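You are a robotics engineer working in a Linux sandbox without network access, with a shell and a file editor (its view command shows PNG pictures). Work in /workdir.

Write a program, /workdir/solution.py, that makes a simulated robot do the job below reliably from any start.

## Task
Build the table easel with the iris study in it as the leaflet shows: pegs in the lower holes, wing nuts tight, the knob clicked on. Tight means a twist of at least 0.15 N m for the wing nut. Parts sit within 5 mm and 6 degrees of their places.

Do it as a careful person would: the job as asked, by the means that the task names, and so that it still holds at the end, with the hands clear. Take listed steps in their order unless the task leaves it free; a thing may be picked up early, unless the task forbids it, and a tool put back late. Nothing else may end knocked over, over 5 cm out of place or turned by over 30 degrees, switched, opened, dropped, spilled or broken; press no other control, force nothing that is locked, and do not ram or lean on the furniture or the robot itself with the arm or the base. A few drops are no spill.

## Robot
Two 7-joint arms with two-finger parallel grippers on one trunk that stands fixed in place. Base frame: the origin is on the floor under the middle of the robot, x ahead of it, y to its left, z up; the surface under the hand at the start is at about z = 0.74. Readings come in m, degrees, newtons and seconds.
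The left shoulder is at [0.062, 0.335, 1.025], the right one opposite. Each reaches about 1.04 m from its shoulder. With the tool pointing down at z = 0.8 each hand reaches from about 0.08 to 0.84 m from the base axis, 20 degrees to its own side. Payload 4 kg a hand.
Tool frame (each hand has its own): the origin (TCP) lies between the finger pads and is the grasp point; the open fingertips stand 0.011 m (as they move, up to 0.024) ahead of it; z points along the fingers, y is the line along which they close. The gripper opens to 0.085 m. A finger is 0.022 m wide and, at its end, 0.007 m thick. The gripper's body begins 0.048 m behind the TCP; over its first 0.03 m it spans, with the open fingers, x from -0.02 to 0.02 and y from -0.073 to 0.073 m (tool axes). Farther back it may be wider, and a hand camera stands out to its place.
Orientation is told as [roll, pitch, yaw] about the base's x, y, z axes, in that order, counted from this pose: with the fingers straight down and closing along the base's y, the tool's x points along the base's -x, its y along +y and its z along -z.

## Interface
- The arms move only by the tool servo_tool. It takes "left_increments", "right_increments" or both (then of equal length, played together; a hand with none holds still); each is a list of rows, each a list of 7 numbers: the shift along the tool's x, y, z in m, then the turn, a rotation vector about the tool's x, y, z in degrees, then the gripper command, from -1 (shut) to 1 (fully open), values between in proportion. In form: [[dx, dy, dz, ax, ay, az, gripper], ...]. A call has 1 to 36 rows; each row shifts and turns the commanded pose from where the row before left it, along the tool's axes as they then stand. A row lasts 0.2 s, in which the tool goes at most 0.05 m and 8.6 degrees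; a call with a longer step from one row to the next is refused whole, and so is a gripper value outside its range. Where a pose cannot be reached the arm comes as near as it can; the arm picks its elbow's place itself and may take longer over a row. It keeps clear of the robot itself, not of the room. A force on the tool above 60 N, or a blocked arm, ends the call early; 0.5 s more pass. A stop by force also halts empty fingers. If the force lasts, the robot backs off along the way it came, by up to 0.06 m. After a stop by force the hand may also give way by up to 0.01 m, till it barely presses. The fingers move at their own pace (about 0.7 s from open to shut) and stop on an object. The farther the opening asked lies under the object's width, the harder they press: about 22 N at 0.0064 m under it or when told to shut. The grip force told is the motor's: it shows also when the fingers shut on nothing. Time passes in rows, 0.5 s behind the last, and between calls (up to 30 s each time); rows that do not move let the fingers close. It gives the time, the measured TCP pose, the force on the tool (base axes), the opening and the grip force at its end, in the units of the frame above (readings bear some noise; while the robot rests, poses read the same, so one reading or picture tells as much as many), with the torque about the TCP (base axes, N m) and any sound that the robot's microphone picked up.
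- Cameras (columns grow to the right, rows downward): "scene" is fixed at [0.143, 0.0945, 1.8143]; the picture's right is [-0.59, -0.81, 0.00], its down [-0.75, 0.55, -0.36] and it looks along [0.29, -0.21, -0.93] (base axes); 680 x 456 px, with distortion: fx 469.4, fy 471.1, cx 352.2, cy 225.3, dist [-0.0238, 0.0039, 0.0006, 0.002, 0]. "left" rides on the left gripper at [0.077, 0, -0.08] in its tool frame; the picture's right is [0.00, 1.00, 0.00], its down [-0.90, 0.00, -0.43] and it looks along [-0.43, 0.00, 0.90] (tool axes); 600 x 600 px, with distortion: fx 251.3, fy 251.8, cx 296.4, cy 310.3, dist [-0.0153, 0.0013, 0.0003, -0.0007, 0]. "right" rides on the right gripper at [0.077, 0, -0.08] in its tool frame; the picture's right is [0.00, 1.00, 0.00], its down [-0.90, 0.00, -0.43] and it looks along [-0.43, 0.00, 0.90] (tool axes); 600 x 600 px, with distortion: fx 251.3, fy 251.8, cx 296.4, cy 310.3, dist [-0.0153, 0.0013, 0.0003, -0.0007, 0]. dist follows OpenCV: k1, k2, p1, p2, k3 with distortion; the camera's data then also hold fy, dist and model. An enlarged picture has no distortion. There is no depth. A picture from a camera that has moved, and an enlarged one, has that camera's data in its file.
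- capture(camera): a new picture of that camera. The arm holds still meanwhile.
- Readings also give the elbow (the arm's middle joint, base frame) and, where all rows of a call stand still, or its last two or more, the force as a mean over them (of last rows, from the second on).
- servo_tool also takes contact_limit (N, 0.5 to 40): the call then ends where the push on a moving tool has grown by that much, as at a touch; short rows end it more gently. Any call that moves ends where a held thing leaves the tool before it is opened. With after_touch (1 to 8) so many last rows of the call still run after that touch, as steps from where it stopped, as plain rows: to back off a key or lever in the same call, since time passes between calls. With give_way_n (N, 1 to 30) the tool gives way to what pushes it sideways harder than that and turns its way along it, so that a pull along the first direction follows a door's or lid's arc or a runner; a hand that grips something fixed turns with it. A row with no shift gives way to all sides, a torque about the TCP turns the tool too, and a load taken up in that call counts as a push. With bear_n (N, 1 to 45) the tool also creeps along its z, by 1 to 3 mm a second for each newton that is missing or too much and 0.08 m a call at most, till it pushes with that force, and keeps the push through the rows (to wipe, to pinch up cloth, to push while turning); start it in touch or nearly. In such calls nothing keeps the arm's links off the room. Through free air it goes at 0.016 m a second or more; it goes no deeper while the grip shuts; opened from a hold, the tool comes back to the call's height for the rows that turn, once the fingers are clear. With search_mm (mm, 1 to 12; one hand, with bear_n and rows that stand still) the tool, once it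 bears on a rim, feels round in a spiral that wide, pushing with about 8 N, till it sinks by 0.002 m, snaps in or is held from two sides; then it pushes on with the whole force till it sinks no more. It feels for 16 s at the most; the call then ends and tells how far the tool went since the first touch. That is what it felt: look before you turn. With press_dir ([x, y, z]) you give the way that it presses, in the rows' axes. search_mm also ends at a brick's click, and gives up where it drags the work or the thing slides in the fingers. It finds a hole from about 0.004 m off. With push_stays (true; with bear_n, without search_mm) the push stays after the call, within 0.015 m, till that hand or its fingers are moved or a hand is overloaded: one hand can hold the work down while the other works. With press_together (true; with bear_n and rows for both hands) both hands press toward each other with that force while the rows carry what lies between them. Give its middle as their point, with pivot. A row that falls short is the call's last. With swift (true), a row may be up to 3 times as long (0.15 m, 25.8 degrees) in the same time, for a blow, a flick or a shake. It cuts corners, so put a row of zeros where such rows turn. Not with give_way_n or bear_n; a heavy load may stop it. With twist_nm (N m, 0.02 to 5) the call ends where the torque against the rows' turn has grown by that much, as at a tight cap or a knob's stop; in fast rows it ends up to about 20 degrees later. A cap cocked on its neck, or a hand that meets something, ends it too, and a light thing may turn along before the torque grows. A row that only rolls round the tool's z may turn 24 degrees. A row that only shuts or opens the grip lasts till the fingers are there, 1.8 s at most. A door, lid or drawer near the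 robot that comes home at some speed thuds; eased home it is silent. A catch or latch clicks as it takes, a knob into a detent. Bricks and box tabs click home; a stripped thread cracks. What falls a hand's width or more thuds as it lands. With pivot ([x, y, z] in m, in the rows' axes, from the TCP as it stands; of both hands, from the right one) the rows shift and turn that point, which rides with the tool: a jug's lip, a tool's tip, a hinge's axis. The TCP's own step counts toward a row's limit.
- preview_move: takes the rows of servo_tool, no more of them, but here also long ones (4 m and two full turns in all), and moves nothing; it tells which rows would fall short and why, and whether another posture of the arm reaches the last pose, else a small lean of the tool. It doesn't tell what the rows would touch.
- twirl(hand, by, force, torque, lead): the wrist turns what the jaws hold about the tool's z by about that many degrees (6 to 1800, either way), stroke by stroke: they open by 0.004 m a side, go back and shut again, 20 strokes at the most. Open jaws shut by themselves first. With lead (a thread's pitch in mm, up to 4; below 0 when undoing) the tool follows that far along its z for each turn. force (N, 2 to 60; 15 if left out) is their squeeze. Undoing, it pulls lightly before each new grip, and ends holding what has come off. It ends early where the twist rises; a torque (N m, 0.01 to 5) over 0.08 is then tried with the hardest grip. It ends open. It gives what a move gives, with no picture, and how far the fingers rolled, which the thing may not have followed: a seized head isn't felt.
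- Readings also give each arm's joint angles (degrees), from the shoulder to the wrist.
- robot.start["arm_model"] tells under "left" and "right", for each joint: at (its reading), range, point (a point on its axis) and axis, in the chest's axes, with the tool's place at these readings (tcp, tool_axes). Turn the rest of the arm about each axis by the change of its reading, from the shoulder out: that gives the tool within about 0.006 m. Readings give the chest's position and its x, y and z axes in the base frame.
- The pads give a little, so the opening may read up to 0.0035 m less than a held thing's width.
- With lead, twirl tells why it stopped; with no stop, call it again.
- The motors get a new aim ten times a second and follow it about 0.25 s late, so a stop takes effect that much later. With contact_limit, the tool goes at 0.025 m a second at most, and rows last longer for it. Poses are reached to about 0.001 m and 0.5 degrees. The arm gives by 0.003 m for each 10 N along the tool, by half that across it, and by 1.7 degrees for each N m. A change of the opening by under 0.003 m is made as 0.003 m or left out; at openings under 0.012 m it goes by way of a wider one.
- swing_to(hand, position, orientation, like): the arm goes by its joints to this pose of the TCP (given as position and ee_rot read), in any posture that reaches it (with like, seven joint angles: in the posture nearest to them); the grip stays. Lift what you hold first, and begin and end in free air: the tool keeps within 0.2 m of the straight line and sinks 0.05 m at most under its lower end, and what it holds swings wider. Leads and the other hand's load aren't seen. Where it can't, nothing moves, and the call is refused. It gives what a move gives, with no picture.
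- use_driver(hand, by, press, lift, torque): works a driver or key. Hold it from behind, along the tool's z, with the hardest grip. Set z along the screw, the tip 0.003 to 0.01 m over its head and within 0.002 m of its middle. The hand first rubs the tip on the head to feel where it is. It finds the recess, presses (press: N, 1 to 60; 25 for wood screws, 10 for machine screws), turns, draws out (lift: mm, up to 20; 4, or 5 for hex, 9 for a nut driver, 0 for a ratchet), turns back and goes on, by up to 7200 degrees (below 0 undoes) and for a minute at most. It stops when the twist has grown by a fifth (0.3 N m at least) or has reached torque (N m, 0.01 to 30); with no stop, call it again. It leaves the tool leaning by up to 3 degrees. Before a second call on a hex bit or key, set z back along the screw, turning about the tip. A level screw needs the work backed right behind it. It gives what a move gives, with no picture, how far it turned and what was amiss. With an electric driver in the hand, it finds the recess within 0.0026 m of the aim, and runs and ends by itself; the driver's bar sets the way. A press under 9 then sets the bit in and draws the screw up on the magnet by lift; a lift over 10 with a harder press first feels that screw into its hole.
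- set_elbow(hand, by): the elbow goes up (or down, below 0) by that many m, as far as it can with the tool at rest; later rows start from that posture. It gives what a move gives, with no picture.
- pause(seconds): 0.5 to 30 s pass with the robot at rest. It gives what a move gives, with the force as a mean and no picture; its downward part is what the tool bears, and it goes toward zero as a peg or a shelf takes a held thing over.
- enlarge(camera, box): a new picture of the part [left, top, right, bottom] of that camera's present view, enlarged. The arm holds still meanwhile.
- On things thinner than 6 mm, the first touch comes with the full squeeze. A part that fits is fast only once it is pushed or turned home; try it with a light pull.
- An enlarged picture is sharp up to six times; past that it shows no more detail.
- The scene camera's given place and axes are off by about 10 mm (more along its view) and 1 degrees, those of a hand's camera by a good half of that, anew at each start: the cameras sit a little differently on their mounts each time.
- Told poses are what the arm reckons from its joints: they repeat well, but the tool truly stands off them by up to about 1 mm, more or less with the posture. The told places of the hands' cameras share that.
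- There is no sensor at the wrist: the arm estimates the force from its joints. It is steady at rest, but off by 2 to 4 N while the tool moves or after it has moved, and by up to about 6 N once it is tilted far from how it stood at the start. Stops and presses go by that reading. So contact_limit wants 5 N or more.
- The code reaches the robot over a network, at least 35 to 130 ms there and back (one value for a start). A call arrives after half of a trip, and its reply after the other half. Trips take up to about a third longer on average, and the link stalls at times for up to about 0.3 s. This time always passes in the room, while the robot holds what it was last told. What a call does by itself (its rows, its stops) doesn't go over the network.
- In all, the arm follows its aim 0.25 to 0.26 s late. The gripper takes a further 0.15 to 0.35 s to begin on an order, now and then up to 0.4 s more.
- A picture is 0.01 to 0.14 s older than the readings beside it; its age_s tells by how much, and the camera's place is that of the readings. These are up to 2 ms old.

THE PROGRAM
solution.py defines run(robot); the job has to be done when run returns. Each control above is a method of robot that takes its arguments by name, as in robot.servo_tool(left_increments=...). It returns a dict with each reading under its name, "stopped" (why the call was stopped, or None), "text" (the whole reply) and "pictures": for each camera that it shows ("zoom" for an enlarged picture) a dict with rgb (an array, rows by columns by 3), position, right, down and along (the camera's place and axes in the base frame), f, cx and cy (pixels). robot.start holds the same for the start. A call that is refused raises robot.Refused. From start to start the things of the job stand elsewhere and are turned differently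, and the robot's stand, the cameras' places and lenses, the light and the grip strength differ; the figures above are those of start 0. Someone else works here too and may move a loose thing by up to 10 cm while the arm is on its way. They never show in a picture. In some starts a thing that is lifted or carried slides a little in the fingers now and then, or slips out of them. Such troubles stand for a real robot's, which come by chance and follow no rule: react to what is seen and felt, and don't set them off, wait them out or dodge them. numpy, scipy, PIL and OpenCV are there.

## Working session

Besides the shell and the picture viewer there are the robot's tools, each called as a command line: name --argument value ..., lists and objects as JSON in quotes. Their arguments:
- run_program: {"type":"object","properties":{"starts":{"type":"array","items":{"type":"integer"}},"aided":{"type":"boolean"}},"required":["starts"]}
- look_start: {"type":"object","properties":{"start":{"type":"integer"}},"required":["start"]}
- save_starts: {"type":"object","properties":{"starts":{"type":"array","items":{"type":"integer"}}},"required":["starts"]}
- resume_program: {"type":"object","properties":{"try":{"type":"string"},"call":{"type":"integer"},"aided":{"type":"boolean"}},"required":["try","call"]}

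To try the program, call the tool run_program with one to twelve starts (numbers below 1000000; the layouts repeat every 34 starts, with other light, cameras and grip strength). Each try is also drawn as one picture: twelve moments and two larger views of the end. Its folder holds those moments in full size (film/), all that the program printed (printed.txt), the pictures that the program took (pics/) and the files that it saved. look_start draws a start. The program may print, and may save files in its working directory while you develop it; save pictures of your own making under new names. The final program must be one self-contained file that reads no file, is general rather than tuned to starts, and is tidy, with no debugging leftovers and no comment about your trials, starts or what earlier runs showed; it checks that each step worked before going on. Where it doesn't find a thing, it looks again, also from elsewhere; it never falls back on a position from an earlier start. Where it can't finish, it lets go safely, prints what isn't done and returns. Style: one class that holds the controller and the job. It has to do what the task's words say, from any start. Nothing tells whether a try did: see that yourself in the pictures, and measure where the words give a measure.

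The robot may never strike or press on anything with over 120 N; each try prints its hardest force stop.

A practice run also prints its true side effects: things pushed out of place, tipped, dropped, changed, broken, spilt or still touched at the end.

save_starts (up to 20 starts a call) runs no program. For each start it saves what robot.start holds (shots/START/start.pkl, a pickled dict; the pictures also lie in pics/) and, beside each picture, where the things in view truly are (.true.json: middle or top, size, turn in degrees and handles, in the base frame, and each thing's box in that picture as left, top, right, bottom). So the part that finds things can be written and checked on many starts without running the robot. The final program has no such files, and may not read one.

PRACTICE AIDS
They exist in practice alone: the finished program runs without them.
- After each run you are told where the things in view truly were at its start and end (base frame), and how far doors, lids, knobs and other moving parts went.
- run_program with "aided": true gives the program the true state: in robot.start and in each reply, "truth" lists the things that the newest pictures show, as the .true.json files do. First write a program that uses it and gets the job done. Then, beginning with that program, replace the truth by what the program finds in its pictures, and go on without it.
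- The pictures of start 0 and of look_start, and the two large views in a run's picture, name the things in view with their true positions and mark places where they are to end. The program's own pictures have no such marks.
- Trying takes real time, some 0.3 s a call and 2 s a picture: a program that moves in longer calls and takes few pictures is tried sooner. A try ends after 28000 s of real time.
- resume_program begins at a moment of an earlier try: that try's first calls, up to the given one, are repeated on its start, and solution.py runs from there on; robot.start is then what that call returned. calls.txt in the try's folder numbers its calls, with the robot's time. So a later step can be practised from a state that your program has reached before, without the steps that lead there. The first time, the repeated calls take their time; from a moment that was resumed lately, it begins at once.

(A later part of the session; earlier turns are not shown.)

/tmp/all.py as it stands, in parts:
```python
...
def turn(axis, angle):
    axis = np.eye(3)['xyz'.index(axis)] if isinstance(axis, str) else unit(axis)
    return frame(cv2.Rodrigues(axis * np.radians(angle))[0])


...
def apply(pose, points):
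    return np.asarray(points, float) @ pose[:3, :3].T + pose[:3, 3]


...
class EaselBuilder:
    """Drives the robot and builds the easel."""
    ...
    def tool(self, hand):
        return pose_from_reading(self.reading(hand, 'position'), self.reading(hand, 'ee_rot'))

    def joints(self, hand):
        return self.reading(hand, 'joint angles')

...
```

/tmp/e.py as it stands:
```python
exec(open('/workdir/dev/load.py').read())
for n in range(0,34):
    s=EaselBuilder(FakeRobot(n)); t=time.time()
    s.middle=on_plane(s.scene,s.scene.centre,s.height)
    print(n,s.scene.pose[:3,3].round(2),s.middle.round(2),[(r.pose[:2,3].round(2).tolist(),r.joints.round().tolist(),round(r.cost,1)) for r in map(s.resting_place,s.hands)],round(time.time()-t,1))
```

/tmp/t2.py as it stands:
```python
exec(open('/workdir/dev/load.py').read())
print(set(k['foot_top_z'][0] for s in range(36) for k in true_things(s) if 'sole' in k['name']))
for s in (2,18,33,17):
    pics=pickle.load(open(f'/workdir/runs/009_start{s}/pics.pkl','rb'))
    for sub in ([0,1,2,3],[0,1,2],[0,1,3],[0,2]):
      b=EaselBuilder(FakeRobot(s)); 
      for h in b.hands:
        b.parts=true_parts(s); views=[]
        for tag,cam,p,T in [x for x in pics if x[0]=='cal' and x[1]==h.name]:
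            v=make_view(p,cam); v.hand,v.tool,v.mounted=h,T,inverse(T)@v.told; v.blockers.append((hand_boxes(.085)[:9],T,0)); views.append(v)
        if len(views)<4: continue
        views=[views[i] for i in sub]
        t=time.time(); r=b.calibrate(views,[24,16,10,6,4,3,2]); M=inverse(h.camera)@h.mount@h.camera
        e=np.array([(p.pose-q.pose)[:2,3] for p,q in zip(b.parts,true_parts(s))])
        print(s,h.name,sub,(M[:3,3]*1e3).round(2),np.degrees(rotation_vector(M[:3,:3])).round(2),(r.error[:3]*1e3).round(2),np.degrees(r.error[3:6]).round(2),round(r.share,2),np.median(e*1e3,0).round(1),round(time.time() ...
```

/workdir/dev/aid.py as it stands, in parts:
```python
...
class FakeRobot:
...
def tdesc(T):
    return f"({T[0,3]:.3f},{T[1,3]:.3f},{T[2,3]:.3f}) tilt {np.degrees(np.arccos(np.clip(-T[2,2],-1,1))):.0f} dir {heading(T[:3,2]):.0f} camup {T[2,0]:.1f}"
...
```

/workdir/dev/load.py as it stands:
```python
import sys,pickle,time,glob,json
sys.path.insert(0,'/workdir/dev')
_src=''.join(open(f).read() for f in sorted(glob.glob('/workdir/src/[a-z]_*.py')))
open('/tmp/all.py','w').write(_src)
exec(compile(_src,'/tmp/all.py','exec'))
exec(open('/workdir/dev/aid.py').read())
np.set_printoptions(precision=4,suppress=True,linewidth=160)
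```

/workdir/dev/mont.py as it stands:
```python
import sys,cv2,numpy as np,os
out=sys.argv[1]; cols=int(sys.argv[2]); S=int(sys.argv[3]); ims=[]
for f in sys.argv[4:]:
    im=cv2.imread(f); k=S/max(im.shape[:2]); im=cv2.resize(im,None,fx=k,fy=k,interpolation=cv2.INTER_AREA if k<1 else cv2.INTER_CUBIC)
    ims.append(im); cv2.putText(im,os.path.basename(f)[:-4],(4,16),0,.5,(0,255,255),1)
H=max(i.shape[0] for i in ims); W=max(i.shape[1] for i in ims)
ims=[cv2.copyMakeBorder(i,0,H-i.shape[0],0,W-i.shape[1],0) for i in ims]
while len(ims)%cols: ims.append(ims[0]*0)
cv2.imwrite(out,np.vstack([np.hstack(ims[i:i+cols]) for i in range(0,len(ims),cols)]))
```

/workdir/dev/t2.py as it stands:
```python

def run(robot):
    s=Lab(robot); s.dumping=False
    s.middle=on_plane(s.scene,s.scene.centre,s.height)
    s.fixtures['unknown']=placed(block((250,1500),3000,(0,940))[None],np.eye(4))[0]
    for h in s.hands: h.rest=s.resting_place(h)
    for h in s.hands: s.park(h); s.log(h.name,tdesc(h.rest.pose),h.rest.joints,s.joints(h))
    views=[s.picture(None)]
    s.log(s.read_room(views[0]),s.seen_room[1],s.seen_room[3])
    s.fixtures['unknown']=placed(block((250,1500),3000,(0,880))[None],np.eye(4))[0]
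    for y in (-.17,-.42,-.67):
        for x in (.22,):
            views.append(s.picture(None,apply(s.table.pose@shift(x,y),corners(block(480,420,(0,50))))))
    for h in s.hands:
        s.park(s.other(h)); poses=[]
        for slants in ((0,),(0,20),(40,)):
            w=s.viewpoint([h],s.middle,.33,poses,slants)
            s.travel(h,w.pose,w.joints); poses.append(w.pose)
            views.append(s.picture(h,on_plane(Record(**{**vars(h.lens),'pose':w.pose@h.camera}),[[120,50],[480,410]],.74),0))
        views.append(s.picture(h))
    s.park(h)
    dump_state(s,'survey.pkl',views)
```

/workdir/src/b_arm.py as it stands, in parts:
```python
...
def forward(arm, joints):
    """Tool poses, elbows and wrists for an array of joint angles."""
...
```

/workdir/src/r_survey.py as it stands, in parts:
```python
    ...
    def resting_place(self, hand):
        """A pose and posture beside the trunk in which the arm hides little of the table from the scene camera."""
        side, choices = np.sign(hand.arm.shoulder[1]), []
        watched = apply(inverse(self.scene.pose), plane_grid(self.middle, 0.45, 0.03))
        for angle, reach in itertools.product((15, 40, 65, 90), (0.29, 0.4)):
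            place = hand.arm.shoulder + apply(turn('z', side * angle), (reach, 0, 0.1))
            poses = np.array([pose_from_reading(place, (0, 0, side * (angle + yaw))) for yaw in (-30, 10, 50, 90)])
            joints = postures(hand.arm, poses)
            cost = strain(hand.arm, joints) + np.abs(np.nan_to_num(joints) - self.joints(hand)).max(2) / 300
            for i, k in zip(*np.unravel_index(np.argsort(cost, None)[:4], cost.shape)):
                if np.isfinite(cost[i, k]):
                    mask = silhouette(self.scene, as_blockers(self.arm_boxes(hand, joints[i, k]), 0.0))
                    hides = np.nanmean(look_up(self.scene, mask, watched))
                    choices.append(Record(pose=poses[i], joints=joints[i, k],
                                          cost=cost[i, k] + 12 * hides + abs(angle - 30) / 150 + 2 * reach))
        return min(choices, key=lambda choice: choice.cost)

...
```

```bash
cd /workdir; python3 - <<'E'
s=open('src/r_survey.py').read()
s=s.replace("""        for angle, reach in itertools.product((15, 40, 65, 90), (0.29, 0.4)):
            place = hand.arm.shoulder + apply(turn('z', side * angle), (reach, 0, 0.1))""","""        for angle in (15, 40, 65, 90):
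            place = hand.arm.shoulder + apply(turn('z', side * angle), (0.33, 0, 0.09))""").replace(" + 2 * reach))","))")
open('src/r_survey.py','w').write(s)
E
./build.sh dev/aid.py dev/lab.py dev/t2.py; python3 /tmp/e.py | cut -c1-220 | head -20
```

```text
1668 solution.py
0 [0.14 0.09 1.81] [ 0.48 -0.15  0.74] [([0.38, 0.42], [-15.0, 2.0, 0.0, 92.0, 0.0, 86.0, 130.0], np.float64(0.9)), ([0.38, -0.42], [-80.0, 13.0, -80.0, 90.0, 13.0, 88.0, 115.0], np.float64(1.0))] 0.1
1 [ 0.46 -0.21  1.8 ] [ 0.6  -0.12  0.74] [([0.38, 0.42], [-34.0, 3.0, -20.0, 91.0, 1.0, 86.0, 129.0], np.float64(0.9)), ([0.31, -0.54], [-40.0, 2.0, 0.0, 92.0, 0.0, 86.0, -150.0], np.float64(1.0))] 0.1
2 [ 0.64 -0.38  1.8 ] [ 0.61 -0.09  0.74] [([0.38, 0.42], [-80.0, 13.0, -80.0, 90.0, 13.0, 88.0, 115.0], np.float64(0.9)), ([0.31, -0.54], [-105.0, 13.0, -80.0, 90.0, 13.0, 88.0, 115.0], np.float64(0.9))] 0.1
3 [ 0.14 -0.13  2.14] [0.6  0.   0.74] [([0.38, 0.42], [-80.0, 13.0, -80.0, 90.0, 13.0, 88.0, 115.0], np.float64(0.8)), ([0.31, -0.54], [-59.0, 3.0, -20.0, 91.0, 1.0, 86.0, 129.0], np.float64(0.9))] 0.1
4 [ 0.53 -0.18  1.8 ] [ 0.58 -0.    0.74] [([0.38, 0.42], [-80.0, 13.0, -80.0, 90.0, 13.0, 88.0, 115.0], np.float64(0.9)), ([0.38, -0.42], [-80.0, 13.0, -80.0, 90.0, 13.0, 88.0, 115.0], np.float64(0.9))] 0.1
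5 [ 0.17 -0.13  2.14] [ 0.64 -0.06  0.74] [([0.38, 0.42], [-80.0, 13.0, -80.0, 90.0, 13.0, 88.0, 115.0], np.float64(0.8)), ([0.31, -0.54], [-59.0, 3.0, -20.0, 91.0, 1.0, 86.0, 129.0], np.float64(0.9))] 0.1
6 [ 0.62 -0.59  2.12] [ 0.65 -0.08  0.74] [([0.38, 0.42], [-34.0, 3.0, -20.0, 91.0, 1.0, 86.0, 129.0], np.float64(0.9)), ([0.31, -0.54], [-59.0, 3.0, -20.0, 91.0, 1.0, 86.0, 129.0], np.float64(1.0))] 0.1
7 [ 0.63 -0.4   1.84] [ 0.59 -0.06  0.74] [([0.38, 0.42], [-34.0, 3.0, -20.0, 91.0, 1.0, 86.0, 129.0], np.float64(0.9)), ([0.31, -0.54], [-105.0, 13.0, -80.0, 90.0, 13.0, 88.0, 115.0], np.float64(0.9))] 0.1
8 [ 0.46 -0.09  1.83] [0.72 0.05 0.74] [([0.38, 0.42], [-80.0, 13.0, -80.0, 90.0, 13.0, 88.0, 115.0], np.float64(0.9)), ([0.38, -0.42], [-34.0, 3.0, -20.0, 91.0, 1.0, 86.0, 129.0], np.float64(0.9))] 0.1
9 [ 0.54 -0.04  1.8 ] [0.67 0.01 0.74] [([0.38, 0.42], [-15.0, 2.0, 0.0, 92.0, 0.0, 86.0, -150.0], np.float64(1.0)), ([0.38, -0.42], [-34.0, 3.0, -20.0, 91.0, 1.0, 86.0, 129.0], np.float64(0.9))] 0.1
10 [0.25 0.08 1.76] [ 0.58 -0.07  0.74] [([0.38, 0.42], [-80.0, 13.0, -80.0, 90.0, 13.0, 88.0, 115.0], np.float64(0.8)), ([0.38, -0.42], [-80.0, 13.0, -80.0, 90.0, 13.0, 88.0, 115.0], np.float64(0.9))] 0.1
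11 [ 0.7  -0.52  2.08] [0.74 0.02 0.74] [([0.38, 0.42], [-80.0, 13.0, -80.0, 90.0, 13.0, 88.0, 115.0], np.float64(0.8)), ([0.31, -0.54], [-40.0, 2.0, 0.0, 92.0, 0.0, 86.0, 130.0], np.float64(0.9))] 0.1
12 [ 0.6  -0.49  1.74] [ 0.68 -0.01  0.74] [([0.38, 0.42], [-34.0, 3.0, -20.0, 91.0, 1.0, 86.0, 129.0], np.float64(0.9)), ([0.31, -0.54], [-59.0, 3.0, -20.0, 91.0, 1.0, 86.0, 129.0], np.float64(0.9))] 0.1
13 [ 0.33 -0.06  1.8 ] [0.6  0.01 0.74] [([0.38, 0.42], [-80.0, 13.0, -80.0, 90.0, 13.0, 88.0, 115.0], np.float64(0.9)), ([0.38, -0.42], [-34.0, 3.0, -20.0, 91.0, 1.0, 86.0, 129.0], np.float64(0.9))] 0.1
14 [ 0.41 -0.56  2.1 ] [ 0.65 -0.05  0.74] [([0.38, 0.42], [-80.0, 13.0, -80.0, 90.0, 13.0, 88.0, 115.0], np.float64(0.9)), ([0.31, -0.54], [-59.0, 3.0, -20.0, 91.0, 1.0, 86.0, 129.0], np.float64(1.1))] 0.1
15 [ 0.6  -0.29  1.87] [0.66 0.12 0.74] [([0.31, 0.54], [-40.0, 2.0, 0.0, 92.0, 0.0, 86.0, -150.0], np.float64(1.0)), ([0.38, -0.42], [-15.0, 2.0, 0.0, 92.0, 0.0, 86.0, 130.0], np.float64(0.9))] 0.1
16 [0.36 0.   1.78] [ 0.65 -0.11  0.74] [([0.38, 0.42], [63.0, 15.0, 100.0, 93.0, -15.0, 90.0, 112.0], np.float64(1.2)), ([0.38, -0.42], [-34.0, 3.0, -20.0, 91.0, 1.0, 86.0, 129.0], np.float64(0.9))] 0.1
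17 [ 0.29 -0.71  1.66] [ 0.56 -0.14  0.74] [([0.38, 0.42], [-80.0, 13.0, -80.0, 90.0, 13.0, 88.0, 115.0], np.float64(0.8)), ([0.06, -0.66], [-90.0, 2.0, 0.0, 92.0, 0.0, 86.0, 130.0], np.float64(1.4))] 0.1
18 [0.35 0.04 1.76] [0.61 0.07 0.74] [([0.38, 0.42], [63.0, 16.0, 100.0, 93.0, -15.0, 90.0, 112.0], np.float64(1.2)), ([0.38, -0.42], [-34.0, 3.0, -20.0, 91.0, 1.0, 86.0, 129.0], np.float64(0.9))] 0.1
19 [ 0.47 -0.29  1.84] [ 0.67 -0.18  0.74] [([0.38, 0.42], [-15.0, 2.0, 0.0, 92.0, 0.0, 86.0, 130.0], np.float64(0.9)), ([0.31, -0.54], [38.0, 16.0, 100.0, 93.0, -15.0, 90.0, -128.0], np.float64(1.0))] 0.1
```

run_program --starts '[0,1,3,6,13,16,17,33]'

```text
start 0: the program ran to its end; ended at 47 s after 22 calls; force stops 0; side effects: none; picture: runs/039_start0/film.png
truly, at the start (base frame, m): weighted easel sole middle [0.485, -0.125, 0.754], turned -90.0 degrees; easel foot middle [0.414, 0.034, 0.766], turned 82.0 degrees; easel upright middle [0.514, 0.099, 0.749], turned -90.0 degrees; ledge peg middle [0.286, -0.081, 0.747], turned -109.0 degrees; easel foot middle [0.636, -0.227, 0.766], turned -174.0 degrees; easel upright middle [0.473, -0.322, 0.749], turned -108.0 degrees; ledge peg middle [0.331, -0.154, 0.747], turned -92.0 degrees; picture ledge middle [0.597, -0.527, 0.748], turned -55.0 degrees; top rail middle [0.325, -0.37, 0.746], turned 79.0 degrees; easel mast middle [0.487, 0.135, 0.752], turned -178.0 degrees; iris study middle [0.635, -0.021, 0.819], turned -99.0 degrees; picture clamp middle [0.386, -0.092, 0.749], turned -3.0 degrees; brush trough middle [0.468, 0.185, 0.748], turned 178.0 degrees; wing nut middle [0.553, -0.205, 0.746], turned -150.0 degrees; wing nut middle [0.286, -0.156, 0.746], turned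 -89.0 degrees; mast knob middle [0.42, -0.214, 0.748], turned -109.0 degrees
truly, at the end (base frame, m): weighted easel sole middle [0.485, -0.125, 0.754], turned -90.0 degrees; easel foot middle [0.414, 0.034, 0.766], turned 82.0 degrees; easel upright middle [0.514, 0.099, 0.749], turned -90.0 degrees; ledge peg middle [0.286, -0.081, 0.747], turned -109.0 degrees; easel foot middle [0.636, -0.227, 0.766], turned -174.0 degrees; easel upright middle [0.473, -0.322, 0.749], turned -108.0 degrees; ledge peg middle [0.331, -0.154, 0.747], turned -92.0 degrees; picture ledge middle [0.597, -0.527, 0.748], turned -55.0 degrees; top rail middle [0.325, -0.37, 0.746], turned 79.0 degrees; easel mast middle [0.487, 0.135, 0.752], turned -178.0 degrees; iris study middle [0.635, -0.021, 0.819], turned -99.0 degrees; picture clamp middle [0.386, -0.092, 0.749], turned -3.0 degrees; brush trough middle [0.468, 0.185, 0.748], turned 178.0 degrees; wing nut middle [0.553, -0.205, 0.746], turned -150.0 degrees; wing nut middle [0.286, -0.156, 0.746], turned -89.0 degrees; mast knob middle [0.42, -0.214, 0.748], turned -109.0 degrees
[3] left (0.379,0.415,1.115) tilt 0 dir 0 camup 0.0 [-15.16   2.23   0.    91.59   0.    86.18 130.16] [-16.7  -4.    2.1  96.7   0.   87.4 138.9]
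[5] right (0.379,-0.415,1.115) tilt 0 dir 0 camup 0.0 [-80.37  13.28 -80.    90.07  13.09  87.65 115.09] [-107.1   14.9  -96.9   92.7   14.6   89.   119.8]
[5] True (np.float32(1.1551317), np.float32(0.5000872)) 0.89

start 1: the program ran to its end; ended at 43 s after 23 calls; force stops 0; side effects: none; picture: runs/039_start1/film.png
truly, at the start (base frame, m): weighted easel sole middle [0.571, -0.091, 0.754], turned -50.0 degrees; easel foot middle [0.534, -0.295, 0.766], turned -141.0 degrees; easel upright middle [0.498, 0.057, 0.749], turned -57.0 degrees; ledge peg middle [0.487, -0.183, 0.747], turned -22.0 degrees; easel foot middle [0.747, -0.188, 0.766], turned -30.0 degrees; easel upright middle [0.798, -0.235, 0.749], turned -48.0 degrees; ledge peg middle [0.633, -0.25, 0.747], turned -54.0 degrees; picture ledge middle [0.883, -0.347, 0.748], turned 164.0 degrees; top rail middle [0.756, -0.433, 0.746], turned 108.0 degrees; easel mast middle [0.471, 0.109, 0.752], turned -136.0 degrees; iris study middle [0.713, 0.032, 0.819], turned -54.0 degrees; picture clamp middle [0.45, -0.098, 0.749], turned -40.0 degrees; brush trough middle [0.412, 0.109, 0.748], turned 46.0 degrees; wing nut middle [0.358, -0.067, 0.746], turned 119.0 degrees; wing nut middle [0.656, -0.031, 0.746], turned 155.0 degrees; mast knob middle [0.294, -0.016, 0.748], turned 111.0 degrees
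truly, at the end (base frame, m): weighted easel sole middle [0.571, -0.091, 0.754], turned -50.0 degrees; easel foot middle [0.534, -0.295, 0.766], turned -141.0 degrees; easel upright middle [0.498, 0.057, 0.749], turned -57.0 degrees; ledge peg middle [0.487, -0.183, 0.747], turned -22.0 degrees; easel foot middle [0.747, -0.188, 0.766], turned -30.0 degrees; easel upright middle [0.798, -0.235, 0.749], turned -48.0 degrees; ledge peg middle [0.633, -0.25, 0.747], turned -54.0 degrees; picture ledge middle [0.883, -0.347, 0.748], turned 164.0 degrees; top rail middle [0.756, -0.433, 0.746], turned 108.0 degrees; easel mast middle [0.471, 0.109, 0.752], turned -136.0 degrees; iris study middle [0.713, 0.032, 0.819], turned -54.0 degrees; picture clamp middle [0.45, -0.098, 0.749], turned -40.0 degrees; brush trough middle [0.412, 0.109, 0.748], turned 46.0 degrees; wing nut middle [0.358, -0.067, 0.746], turned 119.0 degrees; wing nut middle [0.656, -0.031, 0.746], turned 155.0 degrees; mast knob middle [0.294, -0.016, 0.748], turned 111.0 degrees
[3] left (0.379,0.416,1.115) tilt 0 dir 0 camup 0.0 [-34.05   2.95 -20.    91.04   1.01  86.19 129.01] [-40.8  -3.7 -19.9  96.3  -1.5  87.3 141. ]
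[11] right (0.313,-0.542,1.115) tilt 0 dir 0 camup 0.0 [ -40.18    2.22    0.     91.59    0.     86.19 -149.82] [  0.8  -2.2  27.4  95.    1.1  87.2 136.4]
[11] True (np.float32(0.62185353), np.float32(0.49517772)) 0.81

start 3: the program ran to its end; ended at 45 s after 22 calls; force stops 0; side effects: none; picture: runs/039_start3/film.png
truly, at the start (base frame, m): weighted easel sole middle [0.62, 0.009, 0.754], turned -45.0 degrees; easel foot middle [0.474, 0.099, 0.766], turned -46.0 degrees; easel upright middle [0.473, 0.171, 0.749], turned -45.0 degrees; ledge peg middle [0.512, -0.106, 0.747], turned -30.0 degrees; easel foot middle [0.725, -0.106, 0.766], turned -45.0 degrees; easel upright middle [0.792, -0.154, 0.749], turned -45.0 degrees; ledge peg middle [0.552, -0.143, 0.747], turned -10.0 degrees; picture ledge middle [0.927, -0.237, 0.748], turned -71.0 degrees; top rail middle [0.696, -0.307, 0.746], turned 104.0 degrees; easel mast middle [0.415, 0.191, 0.752], turned -142.0 degrees; iris study middle [0.625, 0.108, 0.819], turned -59.0 degrees; picture clamp middle [0.572, -0.061, 0.749], turned -12.0 degrees; brush trough middle [0.366, 0.221, 0.748], turned 45.0 degrees; wing nut middle [0.387, -0.028, 0.746], turned 91.0 degrees; wing nut middle [0.736, 0.032, 0.746], turned -103.0 degrees; mast knob middle [0.291, 0.081, 0.748], turned -103.0 degrees
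truly, at the end (base frame, m): weighted easel sole middle [0.62, 0.009, 0.754], turned -45.0 degrees; easel foot middle [0.474, 0.099, 0.766], turned -46.0 degrees; easel upright middle [0.473, 0.171, 0.749], turned -45.0 degrees; ledge peg middle [0.512, -0.106, 0.747], turned -30.0 degrees; easel foot middle [0.725, -0.106, 0.766], turned -45.0 degrees; easel upright middle [0.792, -0.154, 0.749], turned -45.0 degrees; ledge peg middle [0.552, -0.143, 0.747], turned -10.0 degrees; picture ledge middle [0.927, -0.237, 0.748], turned -71.0 degrees; top rail middle [0.696, -0.307, 0.746], turned 104.0 degrees; easel mast middle [0.415, 0.191, 0.752], turned -142.0 degrees; iris study middle [0.625, 0.108, 0.819], turned -59.0 degrees; picture clamp middle [0.572, -0.061, 0.749], turned -12.0 degrees; brush trough middle [0.366, 0.221, 0.748], turned 45.0 degrees; wing nut middle [0.387, -0.028, 0.746], turned 91.0 degrees; wing nut middle [0.736, 0.032, 0.746], turned -103.0 degrees; mast knob middle [0.291, 0.081, 0.748], turned -103.0 degrees
[3] left (0.379,0.415,1.115) tilt 0 dir 0 camup 0.0 [-80.37  13.29 -80.    90.06  13.1   87.65 115.09] [-43.   -3.8 -22.   96.3  -1.5  87.3 141. ]
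[6] right (0.313,-0.542,1.115) tilt 0 dir 0 camup 0.0 [-59.05   2.94 -20.    91.05   1.01  86.19 129.01] [-49.7  -1.  -21.3  93.7  -0.6  87.1 138.5]
[6] True (np.float32(1.0698918), np.float32(0.6285588)) 0.9

start 6: the program crashed; ended at 6 s after 6 calls; force stops 0; side effects: none; picture: runs/039_start6/film.png
truly, at the start (base frame, m): weighted easel sole middle [0.62, -0.07, 0.754], turned -46.0 degrees; easel foot middle [0.653, -0.013, 0.766], turned 45.0 degrees; easel upright middle [0.491, 0.032, 0.749], turned -40.0 degrees; ledge peg middle [0.58, -0.143, 0.747], turned -78.0 degrees; easel foot middle [0.714, -0.199, 0.766], turned -40.0 degrees; easel upright middle [0.845, -0.199, 0.749], turned -19.0 degrees; ledge peg middle [0.594, -0.285, 0.747], turned -9.0 degrees; picture ledge middle [0.969, -0.282, 0.748], turned -161.0 degrees; top rail middle [0.741, -0.365, 0.746], turned 3.0 degrees; easel mast middle [0.452, 0.088, 0.752], turned -138.0 degrees; iris study middle [0.708, 0.058, 0.819], turned -14.0 degrees; picture clamp middle [0.482, -0.062, 0.749], turned 135.0 degrees; brush trough middle [0.432, 0.133, 0.748], turned 46.0 degrees; wing nut middle [0.85, -0.071, 0.746], turned -169.0 degrees; wing nut middle [0.797, -0.097, 0.746], turned 89.0 degrees; mast knob middle [0.519, -0.253, 0.748], turned -20.0 degrees
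truly, at the end (base frame, m): weighted easel sole middle [0.62, -0.07, 0.754], turned -46.0 degrees; easel foot middle [0.653, -0.013, 0.766], turned 45.0 degrees; easel upright middle [0.491, 0.032, 0.749], turned -40.0 degrees; ledge peg middle [0.58, -0.143, 0.747], turned -78.0 degrees; easel foot middle [0.714, -0.199, 0.766], turned -40.0 degrees; easel upright middle [0.845, -0.199, 0.749], turned -19.0 degrees; ledge peg middle [0.594, -0.285, 0.747], turned -9.0 degrees; picture ledge middle [0.969, -0.282, 0.748], turned -161.0 degrees; top rail middle [0.741, -0.365, 0.746], turned 3.0 degrees; easel mast middle [0.452, 0.088, 0.752], turned -138.0 degrees; iris study middle [0.708, 0.058, 0.819], turned -14.0 degrees; picture clamp middle [0.482, -0.062, 0.749], turned 135.0 degrees; brush trough middle [0.432, 0.133, 0.748], turned 46.0 degrees; wing nut middle [0.85, -0.071, 0.746], turned -169.0 degrees; wing nut middle [0.797, -0.097, 0.746], turned 89.0 degrees; mast knob middle [0.519, -0.253, 0.748], turned -20.0 degrees
[3] left (0.379,0.415,1.115) tilt 0 dir 0 camup 0.0 [-34.05   2.94 -20.    91.05   1.01  86.19 129.01] [-34.1  -4.  -13.9  96.5  -1.1  87.1 140.5]
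[5] right (0.313,-0.542,1.115) tilt 0 dir 0 camup 0.0 [-59.06   2.94 -20.    91.06   1.01  86.18 129.02] [-56.   -0.6 -27.4  93.5  -0.5  87.2 138.5]
[5] True (np.float32(0.4073273), np.float32(0.6090315)) 0.99
Traceback (most recent call last):
  File "solution.py", line 1664, in run
    s.travel(h,w.pose,w.joints); poses.append(w.pose)
               ^^^^^^
AttributeError: 'NoneType' object has no attribute 'pose'

start 13: the program ran to its end; ended at 46 s after 22 calls; force stops 0; side effects: none; picture: runs/039_start13/film.png
truly, at the start (base frame, m): weighted easel sole middle [0.621, -0.005, 0.754], turned -81.0 degrees; easel foot middle [0.54, 0.168, 0.766], turned -50.0 degrees; easel upright middle [0.452, 0.152, 0.749], turned -45.0 degrees; ledge peg middle [0.47, -0.066, 0.747], turned -48.0 degrees; easel foot middle [0.733, -0.093, 0.766], turned -40.0 degrees; easel upright middle [0.788, -0.133, 0.749], turned -57.0 degrees; ledge peg middle [0.512, -0.094, 0.747], turned -35.0 degrees; picture ledge middle [0.834, -0.286, 0.748], turned -140.0 degrees; top rail middle [0.692, -0.223, 0.746], turned -45.0 degrees; easel mast middle [0.442, 0.21, 0.752], turned -139.0 degrees; iris study middle [0.691, 0.174, 0.819], turned -27.0 degrees; picture clamp middle [0.292, 0.102, 0.749], turned 3.0 degrees; brush trough middle [0.402, 0.242, 0.748], turned 45.0 degrees; wing nut middle [0.751, 0.042, 0.746], turned 55.0 degrees; wing nut middle [0.695, -0.319, 0.746], turned 177.0 degrees; mast knob middle [0.43, 0.04, 0.748], turned -142.0 degrees
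truly, at the end (base frame, m): weighted easel sole middle [0.621, -0.005, 0.754], turned -81.0 degrees; easel foot middle [0.54, 0.168, 0.766], turned -50.0 degrees; easel upright middle [0.452, 0.152, 0.749], turned -45.0 degrees; ledge peg middle [0.47, -0.066, 0.747], turned -48.0 degrees; easel foot middle [0.733, -0.093, 0.766], turned -40.0 degrees; easel upright middle [0.788, -0.133, 0.749], turned -57.0 degrees; ledge peg middle [0.512, -0.094, 0.747], turned -35.0 degrees; picture ledge middle [0.834, -0.286, 0.748], turned -140.0 degrees; top rail middle [0.692, -0.223, 0.746], turned -45.0 degrees; easel mast middle [0.442, 0.21, 0.752], turned -139.0 degrees; iris study middle [0.691, 0.174, 0.819], turned -27.0 degrees; picture clamp middle [0.292, 0.102, 0.749], turned 3.0 degrees; brush trough middle [0.402, 0.242, 0.748], turned 45.0 degrees; wing nut middle [0.751, 0.042, 0.746], turned 55.0 degrees; wing nut middle [0.695, -0.319, 0.746], turned 177.0 degrees; mast knob middle [0.43, 0.04, 0.748], turned -142.0 degrees
[2] left (0.379,0.416,1.115) tilt 0 dir 0 camup 0.0 [-80.41  13.24 -80.    90.08  13.05  87.64 115.13] [-50.5  -3.9 -28.9  96.1  -1.8  87.1 141.6]
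[6] right (0.379,-0.415,1.115) tilt 0 dir 0 camup 0.0 [-34.06   2.94 -20.    91.04   1.01  86.19 129.02] [-39.2  -1.1 -11.   94.   -0.4  87.1 138.4]
[6] True (np.float32(0.9397243), np.float32(0.61389184)) 0.75

start 16: the program crashed; ended at 6 s after 6 calls; force stops 0; side effects: none; picture: runs/039_start16/film.png
truly, at the start (base frame, m): weighted easel sole middle [0.698, 0.015, 0.754], turned -44.0 degrees; easel foot middle [0.596, -0.012, 0.766], turned 42.0 degrees; easel upright middle [0.543, 0.171, 0.749], turned -45.0 degrees; ledge peg middle [0.562, -0.134, 0.747], turned -78.0 degrees; easel foot middle [0.826, 0.042, 0.766], turned -118.0 degrees; easel upright middle [0.843, -0.128, 0.749], turned -45.0 degrees; ledge peg middle [0.616, -0.182, 0.747], turned -69.0 degrees; picture ledge middle [0.895, -0.164, 0.748], turned 39.0 degrees; top rail middle [0.883, -0.316, 0.746], turned 43.0 degrees; easel mast middle [0.485, 0.167, 0.752], turned -132.0 degrees; iris study middle [0.692, 0.199, 0.819], turned -58.0 degrees; picture clamp middle [0.458, 0.016, 0.749], turned -84.0 degrees; brush trough middle [0.485, 0.247, 0.748], turned 48.0 degrees; wing nut middle [0.535, -0.088, 0.746], turned 146.0 degrees; wing nut middle [0.715, -0.157, 0.746], turned -114.0 degrees; mast knob middle [0.542, 0.098, 0.748], turned -29.0 degrees
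truly, at the end (base frame, m): weighted easel sole middle [0.698, 0.015, 0.754], turned -44.0 degrees; easel foot middle [0.596, -0.012, 0.766], turned 42.0 degrees; easel upright middle [0.543, 0.171, 0.749], turned -45.0 degrees; ledge peg middle [0.562, -0.134, 0.747], turned -78.0 degrees; easel foot middle [0.826, 0.042, 0.766], turned -118.0 degrees; easel upright middle [0.843, -0.128, 0.749], turned -45.0 degrees; ledge peg middle [0.616, -0.182, 0.747], turned -69.0 degrees; picture ledge middle [0.895, -0.164, 0.748], turned 39.0 degrees; top rail middle [0.883, -0.316, 0.746], turned 43.0 degrees; easel mast middle [0.485, 0.167, 0.752], turned -132.0 degrees; iris study middle [0.692, 0.199, 0.819], turned -58.0 degrees; picture clamp middle [0.458, 0.016, 0.749], turned -84.0 degrees; brush trough middle [0.485, 0.247, 0.748], turned 48.0 degrees; wing nut middle [0.535, -0.088, 0.746], turned 146.0 degrees; wing nut middle [0.715, -0.157, 0.746], turned -114.0 degrees; mast knob middle [0.542, 0.098, 0.748], turned -29.0 degrees
[2] left (0.379,0.415,1.115) tilt 0 dir 0 camup 0.0 [ 63.29  15.46 100.    93.26 -15.22  89.51 112.22] [ 85.7 -33.2  60.6  98.1  28.9  98.7  94.8]
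[5] right (0.379,-0.415,1.115) tilt 0 dir 0 camup 0.0 [-34.04   2.95 -20.    91.05   1.01  86.18 129.  ] [-39.5  -1.2 -11.4  94.   -0.3  87.  138.2]
[5] True (np.float32(1.1101688), np.float32(0.5372923)) 0.94
Traceback (most recent call last):
  File "solution.py", line 1664, in run
    s.travel(h,w.pose,w.joints); poses.append(w.pose)
               ^^^^^^
AttributeError: 'NoneType' object has no attribute 'pose'

start 17: the program ran to its end; ended at 43 s after 22 calls; force stops 0; side effects: none; picture: runs/039_start17/film.png
truly, at the start (base frame, m): weighted easel sole middle [0.498, -0.179, 0.754], turned -4.0 degrees; easel foot middle [0.52, 0.031, 0.766], turned -100.0 degrees; easel upright middle [0.539, 0.092, 0.749], turned -88.0 degrees; ledge peg middle [0.339, 0.035, 0.747], turned -55.0 degrees; easel foot middle [0.485, -0.255, 0.766], turned -97.0 degrees; easel upright middle [0.506, -0.337, 0.749], turned -90.0 degrees; ledge peg middle [0.43, -0.102, 0.747], turned -113.0 degrees; picture ledge middle [0.501, -0.421, 0.748], turned 162.0 degrees; top rail middle [0.364, -0.343, 0.746], turned -91.0 degrees; easel mast middle [0.549, 0.152, 0.752], turned -179.0 degrees; iris study middle [0.509, -0.069, 0.819], turned -116.0 degrees; picture clamp middle [0.331, -0.13, 0.749], turned 28.0 degrees; brush trough middle [0.586, 0.201, 0.748], turned 4.0 degrees; wing nut middle [0.346, 0.103, 0.746], turned 108.0 degrees; wing nut middle [0.294, -0.258, 0.746], turned -145.0 degrees; mast knob middle [0.403, -0.043, 0.748], turned -151.0 degrees
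truly, at the end (base frame, m): weighted easel sole middle [0.498, -0.179, 0.754], turned -4.0 degrees; easel foot middle [0.52, 0.031, 0.766], turned -100.0 degrees; easel upright middle [0.539, 0.092, 0.749], turned -88.0 degrees; ledge peg middle [0.339, 0.035, 0.747], turned -55.0 degrees; easel foot middle [0.485, -0.255, 0.766], turned -97.0 degrees; easel upright middle [0.506, -0.337, 0.749], turned -90.0 degrees; ledge peg middle [0.43, -0.102, 0.747], turned -113.0 degrees; picture ledge middle [0.501, -0.421, 0.748], turned 162.0 degrees; top rail middle [0.364, -0.343, 0.746], turned -91.0 degrees; easel mast middle [0.549, 0.152, 0.752], turned -179.0 degrees; iris study middle [0.509, -0.069, 0.819], turned -116.0 degrees; picture clamp middle [0.331, -0.13, 0.749], turned 28.0 degrees; brush trough middle [0.586, 0.201, 0.748], turned 4.0 degrees; wing nut middle [0.346, 0.103, 0.746], turned 108.0 degrees; wing nut middle [0.294, -0.258, 0.746], turned -145.0 degrees; mast knob middle [0.403, -0.043, 0.748], turned -151.0 degrees
[3] left (0.379,0.415,1.115) tilt 0 dir 0 camup 0.0 [-80.41  13.25 -80.    90.07  13.05  87.65 115.13] [-41.4  -3.6 -20.8  96.1  -1.3  87.4 140.7]
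[6] right (0.060,-0.660,1.115) tilt 0 dir 0 camup 0.0 [-90.18   2.23   0.    91.58   0.    86.19 130.18] [-41.7  -0.9 -13.6  93.8  -0.3  87.3 138.1]
[6] False (np.float32(0.078689575), np.float32(0.0040251985)) 0.24

start 33: the program ran to its end; ended at 54 s after 22 calls; force stops 0; side effects: none; picture: runs/039_start33/film.png
truly, at the start (base frame, m): weighted easel sole middle [0.623, -0.035, 0.754], turned 105.0 degrees; easel foot middle [0.551, 0.116, 0.766], turned -48.0 degrees; easel upright middle [0.508, 0.136, 0.749], turned -45.0 degrees; ledge peg middle [0.512, -0.145, 0.747], turned -69.0 degrees; easel foot middle [0.809, -0.005, 0.766], turned 51.0 degrees; easel upright middle [0.769, -0.163, 0.749], turned -36.0 degrees; ledge peg middle [0.584, -0.198, 0.747], turned -71.0 degrees; picture ledge middle [0.905, -0.209, 0.748], turned -162.0 degrees; top rail middle [0.825, -0.367, 0.746], turned 110.0 degrees; easel mast middle [0.501, 0.186, 0.752], turned -139.0 degrees; iris study middle [0.682, 0.081, 0.819], turned -54.0 degrees; picture clamp middle [0.45, 0.005, 0.749], turned 126.0 degrees; brush trough middle [0.437, 0.206, 0.748], turned 45.0 degrees; wing nut middle [0.441, -0.118, 0.746], turned 165.0 degrees; wing nut middle [0.753, -0.088, 0.746], turned 37.0 degrees; mast knob middle [0.35, 0.005, 0.748], turned 106.0 degrees
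truly, at the end (base frame, m): weighted easel sole middle [0.623, -0.035, 0.754], turned 105.0 degrees; easel foot middle [0.551, 0.116, 0.766], turned -48.0 degrees; easel upright middle [0.508, 0.136, 0.749], turned -45.0 degrees; ledge peg middle [0.512, -0.145, 0.747], turned -69.0 degrees; easel foot middle [0.809, -0.005, 0.766], turned 51.0 degrees; easel upright middle [0.769, -0.163, 0.749], turned -36.0 degrees; ledge peg middle [0.584, -0.198, 0.747], turned -71.0 degrees; picture ledge middle [0.905, -0.209, 0.748], turned -162.0 degrees; top rail middle [0.825, -0.367, 0.746], turned 110.0 degrees; easel mast middle [0.501, 0.186, 0.752], turned -139.0 degrees; iris study middle [0.682, 0.081, 0.819], turned -54.0 degrees; picture clamp middle [0.45, 0.005, 0.749], turned 126.0 degrees; brush trough middle [0.437, 0.206, 0.748], turned 45.0 degrees; wing nut middle [0.441, -0.118, 0.746], turned 165.0 degrees; wing nut middle [0.753, -0.088, 0.746], turned 37.0 degrees; mast knob middle [0.35, 0.005, 0.748], turned 106.0 degrees
[2] left (0.379,0.415,1.115) tilt 0 dir 0 camup 0.0 [-34.05   2.94 -20.    91.05   1.01  86.19 129.01] [-24.8  -4.   -5.3  96.8  -0.5  87.1 139.7]
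[5] right (0.313,-0.542,1.115) tilt 0 dir 0 camup 0.0 [-59.06   2.94 -20.    91.05   1.01  86.19 129.01] [-42.5  -1.1 -14.   94.   -0.6  87.  138.6]
[5] True (np.float32(0.85677373), np.float32(0.2751708)) 0.91
```

```bash
cd /workdir; cut -c1-250 runs/039_start17/calls.txt | head; python3 - <<'E'
exec(open('/workdir/dev/load.py').read())
s=EaselBuilder(FakeRobot(17))
for h,q in zip(s.hands,([-41.4,-3.6,-20.8,96.1,-1.3,87.4,140.7],[-41.7,-0.9,-13.6,93.8,-0.3,87.3,138.1])):
    print(tdesc(forward(h.arm,q)[0]), tdesc(forward(h.arm,s.joints(h))[0]), tdesc(s.tool(h)),s.joints(h))
E
python3 dev/mont.py /tmp/m2.png 3 680 runs/039_start17/pics/00[0-9]*.png; ls runs/039_start17/pics
```

```text
1 3.2 s swing_to
2 5.8 s servo_tool
3 5.9 s capture
4 6.4 s enlarge
5 6.5 s enlarge
6 6.6 s enlarge
7 11.0 s servo_tool
8 11.0 s enlarge
9 14.2 s servo_tool
10 14.3 s enlarge
(0.330,0.420,1.120) tilt 0 dir -150 camup 0.0 (0.503,0.207,1.005) tilt 0 dir -79 camup -0.0 (0.502,0.208,1.005) tilt 0 dir 0 camup -0.0 [-23.2  39.1 -69.9  84.5  36.7  81.8 132.5]
(0.329,-0.470,1.120) tilt 0 dir 131 camup 0.0 (0.434,-0.153,1.084) tilt 0 dir 57 camup -0.0 (0.434,-0.153,1.084) tilt 0 dir 0 camup 0.0 [ -4.6  18.5 -42.   82.2  12.3  83.9 142.7]
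000_left.json
000_left.png
000_right.json
000_right.png
000_scene.json
000_scene.png
004_scene.json
004_scene.png
005_zoom.json
005_zoom.png
006_zoom.json
006_zoom.png
007_zoom.json
007_zoom.png
010_zoom.json
010_zoom.png
012_zoom.json
012_zoom.png
015_zoom.json
015_zoom.png
016_left.json
016_left.png
020_zoom.json
020_zoom.png
022_zoom.json
022_zoom.png
025_zoom.json
025_zoom.png
026_right.json
026_right.png
```

View runs/039_start17/film.png

```text
The path runs/039_start17/film.png is not an absolute path, it should start with `/`. Maybe you meant /runs/039_start17/film.png?
```

```bash
cd /workdir; python3 dev/mont.py /tmp/m2.png 4 500 runs/039_start33/pics/00[4-9]*.png runs/039_start33/pics/0[12]*.png; ls runs/039_start33/pics/*.png
```

```text
runs/039_start33/pics/000_left.png
runs/039_start33/pics/000_right.png
runs/039_start33/pics/000_scene.png
runs/039_start33/pics/004_scene.png
runs/039_start33/pics/005_zoom.png
runs/039_start33/pics/006_zoom.png
runs/039_start33/pics/007_zoom.png
runs/039_start33/pics/009_zoom.png
runs/039_start33/pics/012_zoom.png
runs/039_start33/pics/014_zoom.png
runs/039_start33/pics/016_left.png
runs/039_start33/pics/020_zoom.png
runs/039_start33/pics/023_zoom.png
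runs/039_start33/pics/025_zoom.png
runs/039_start33/pics/026_right.png
```

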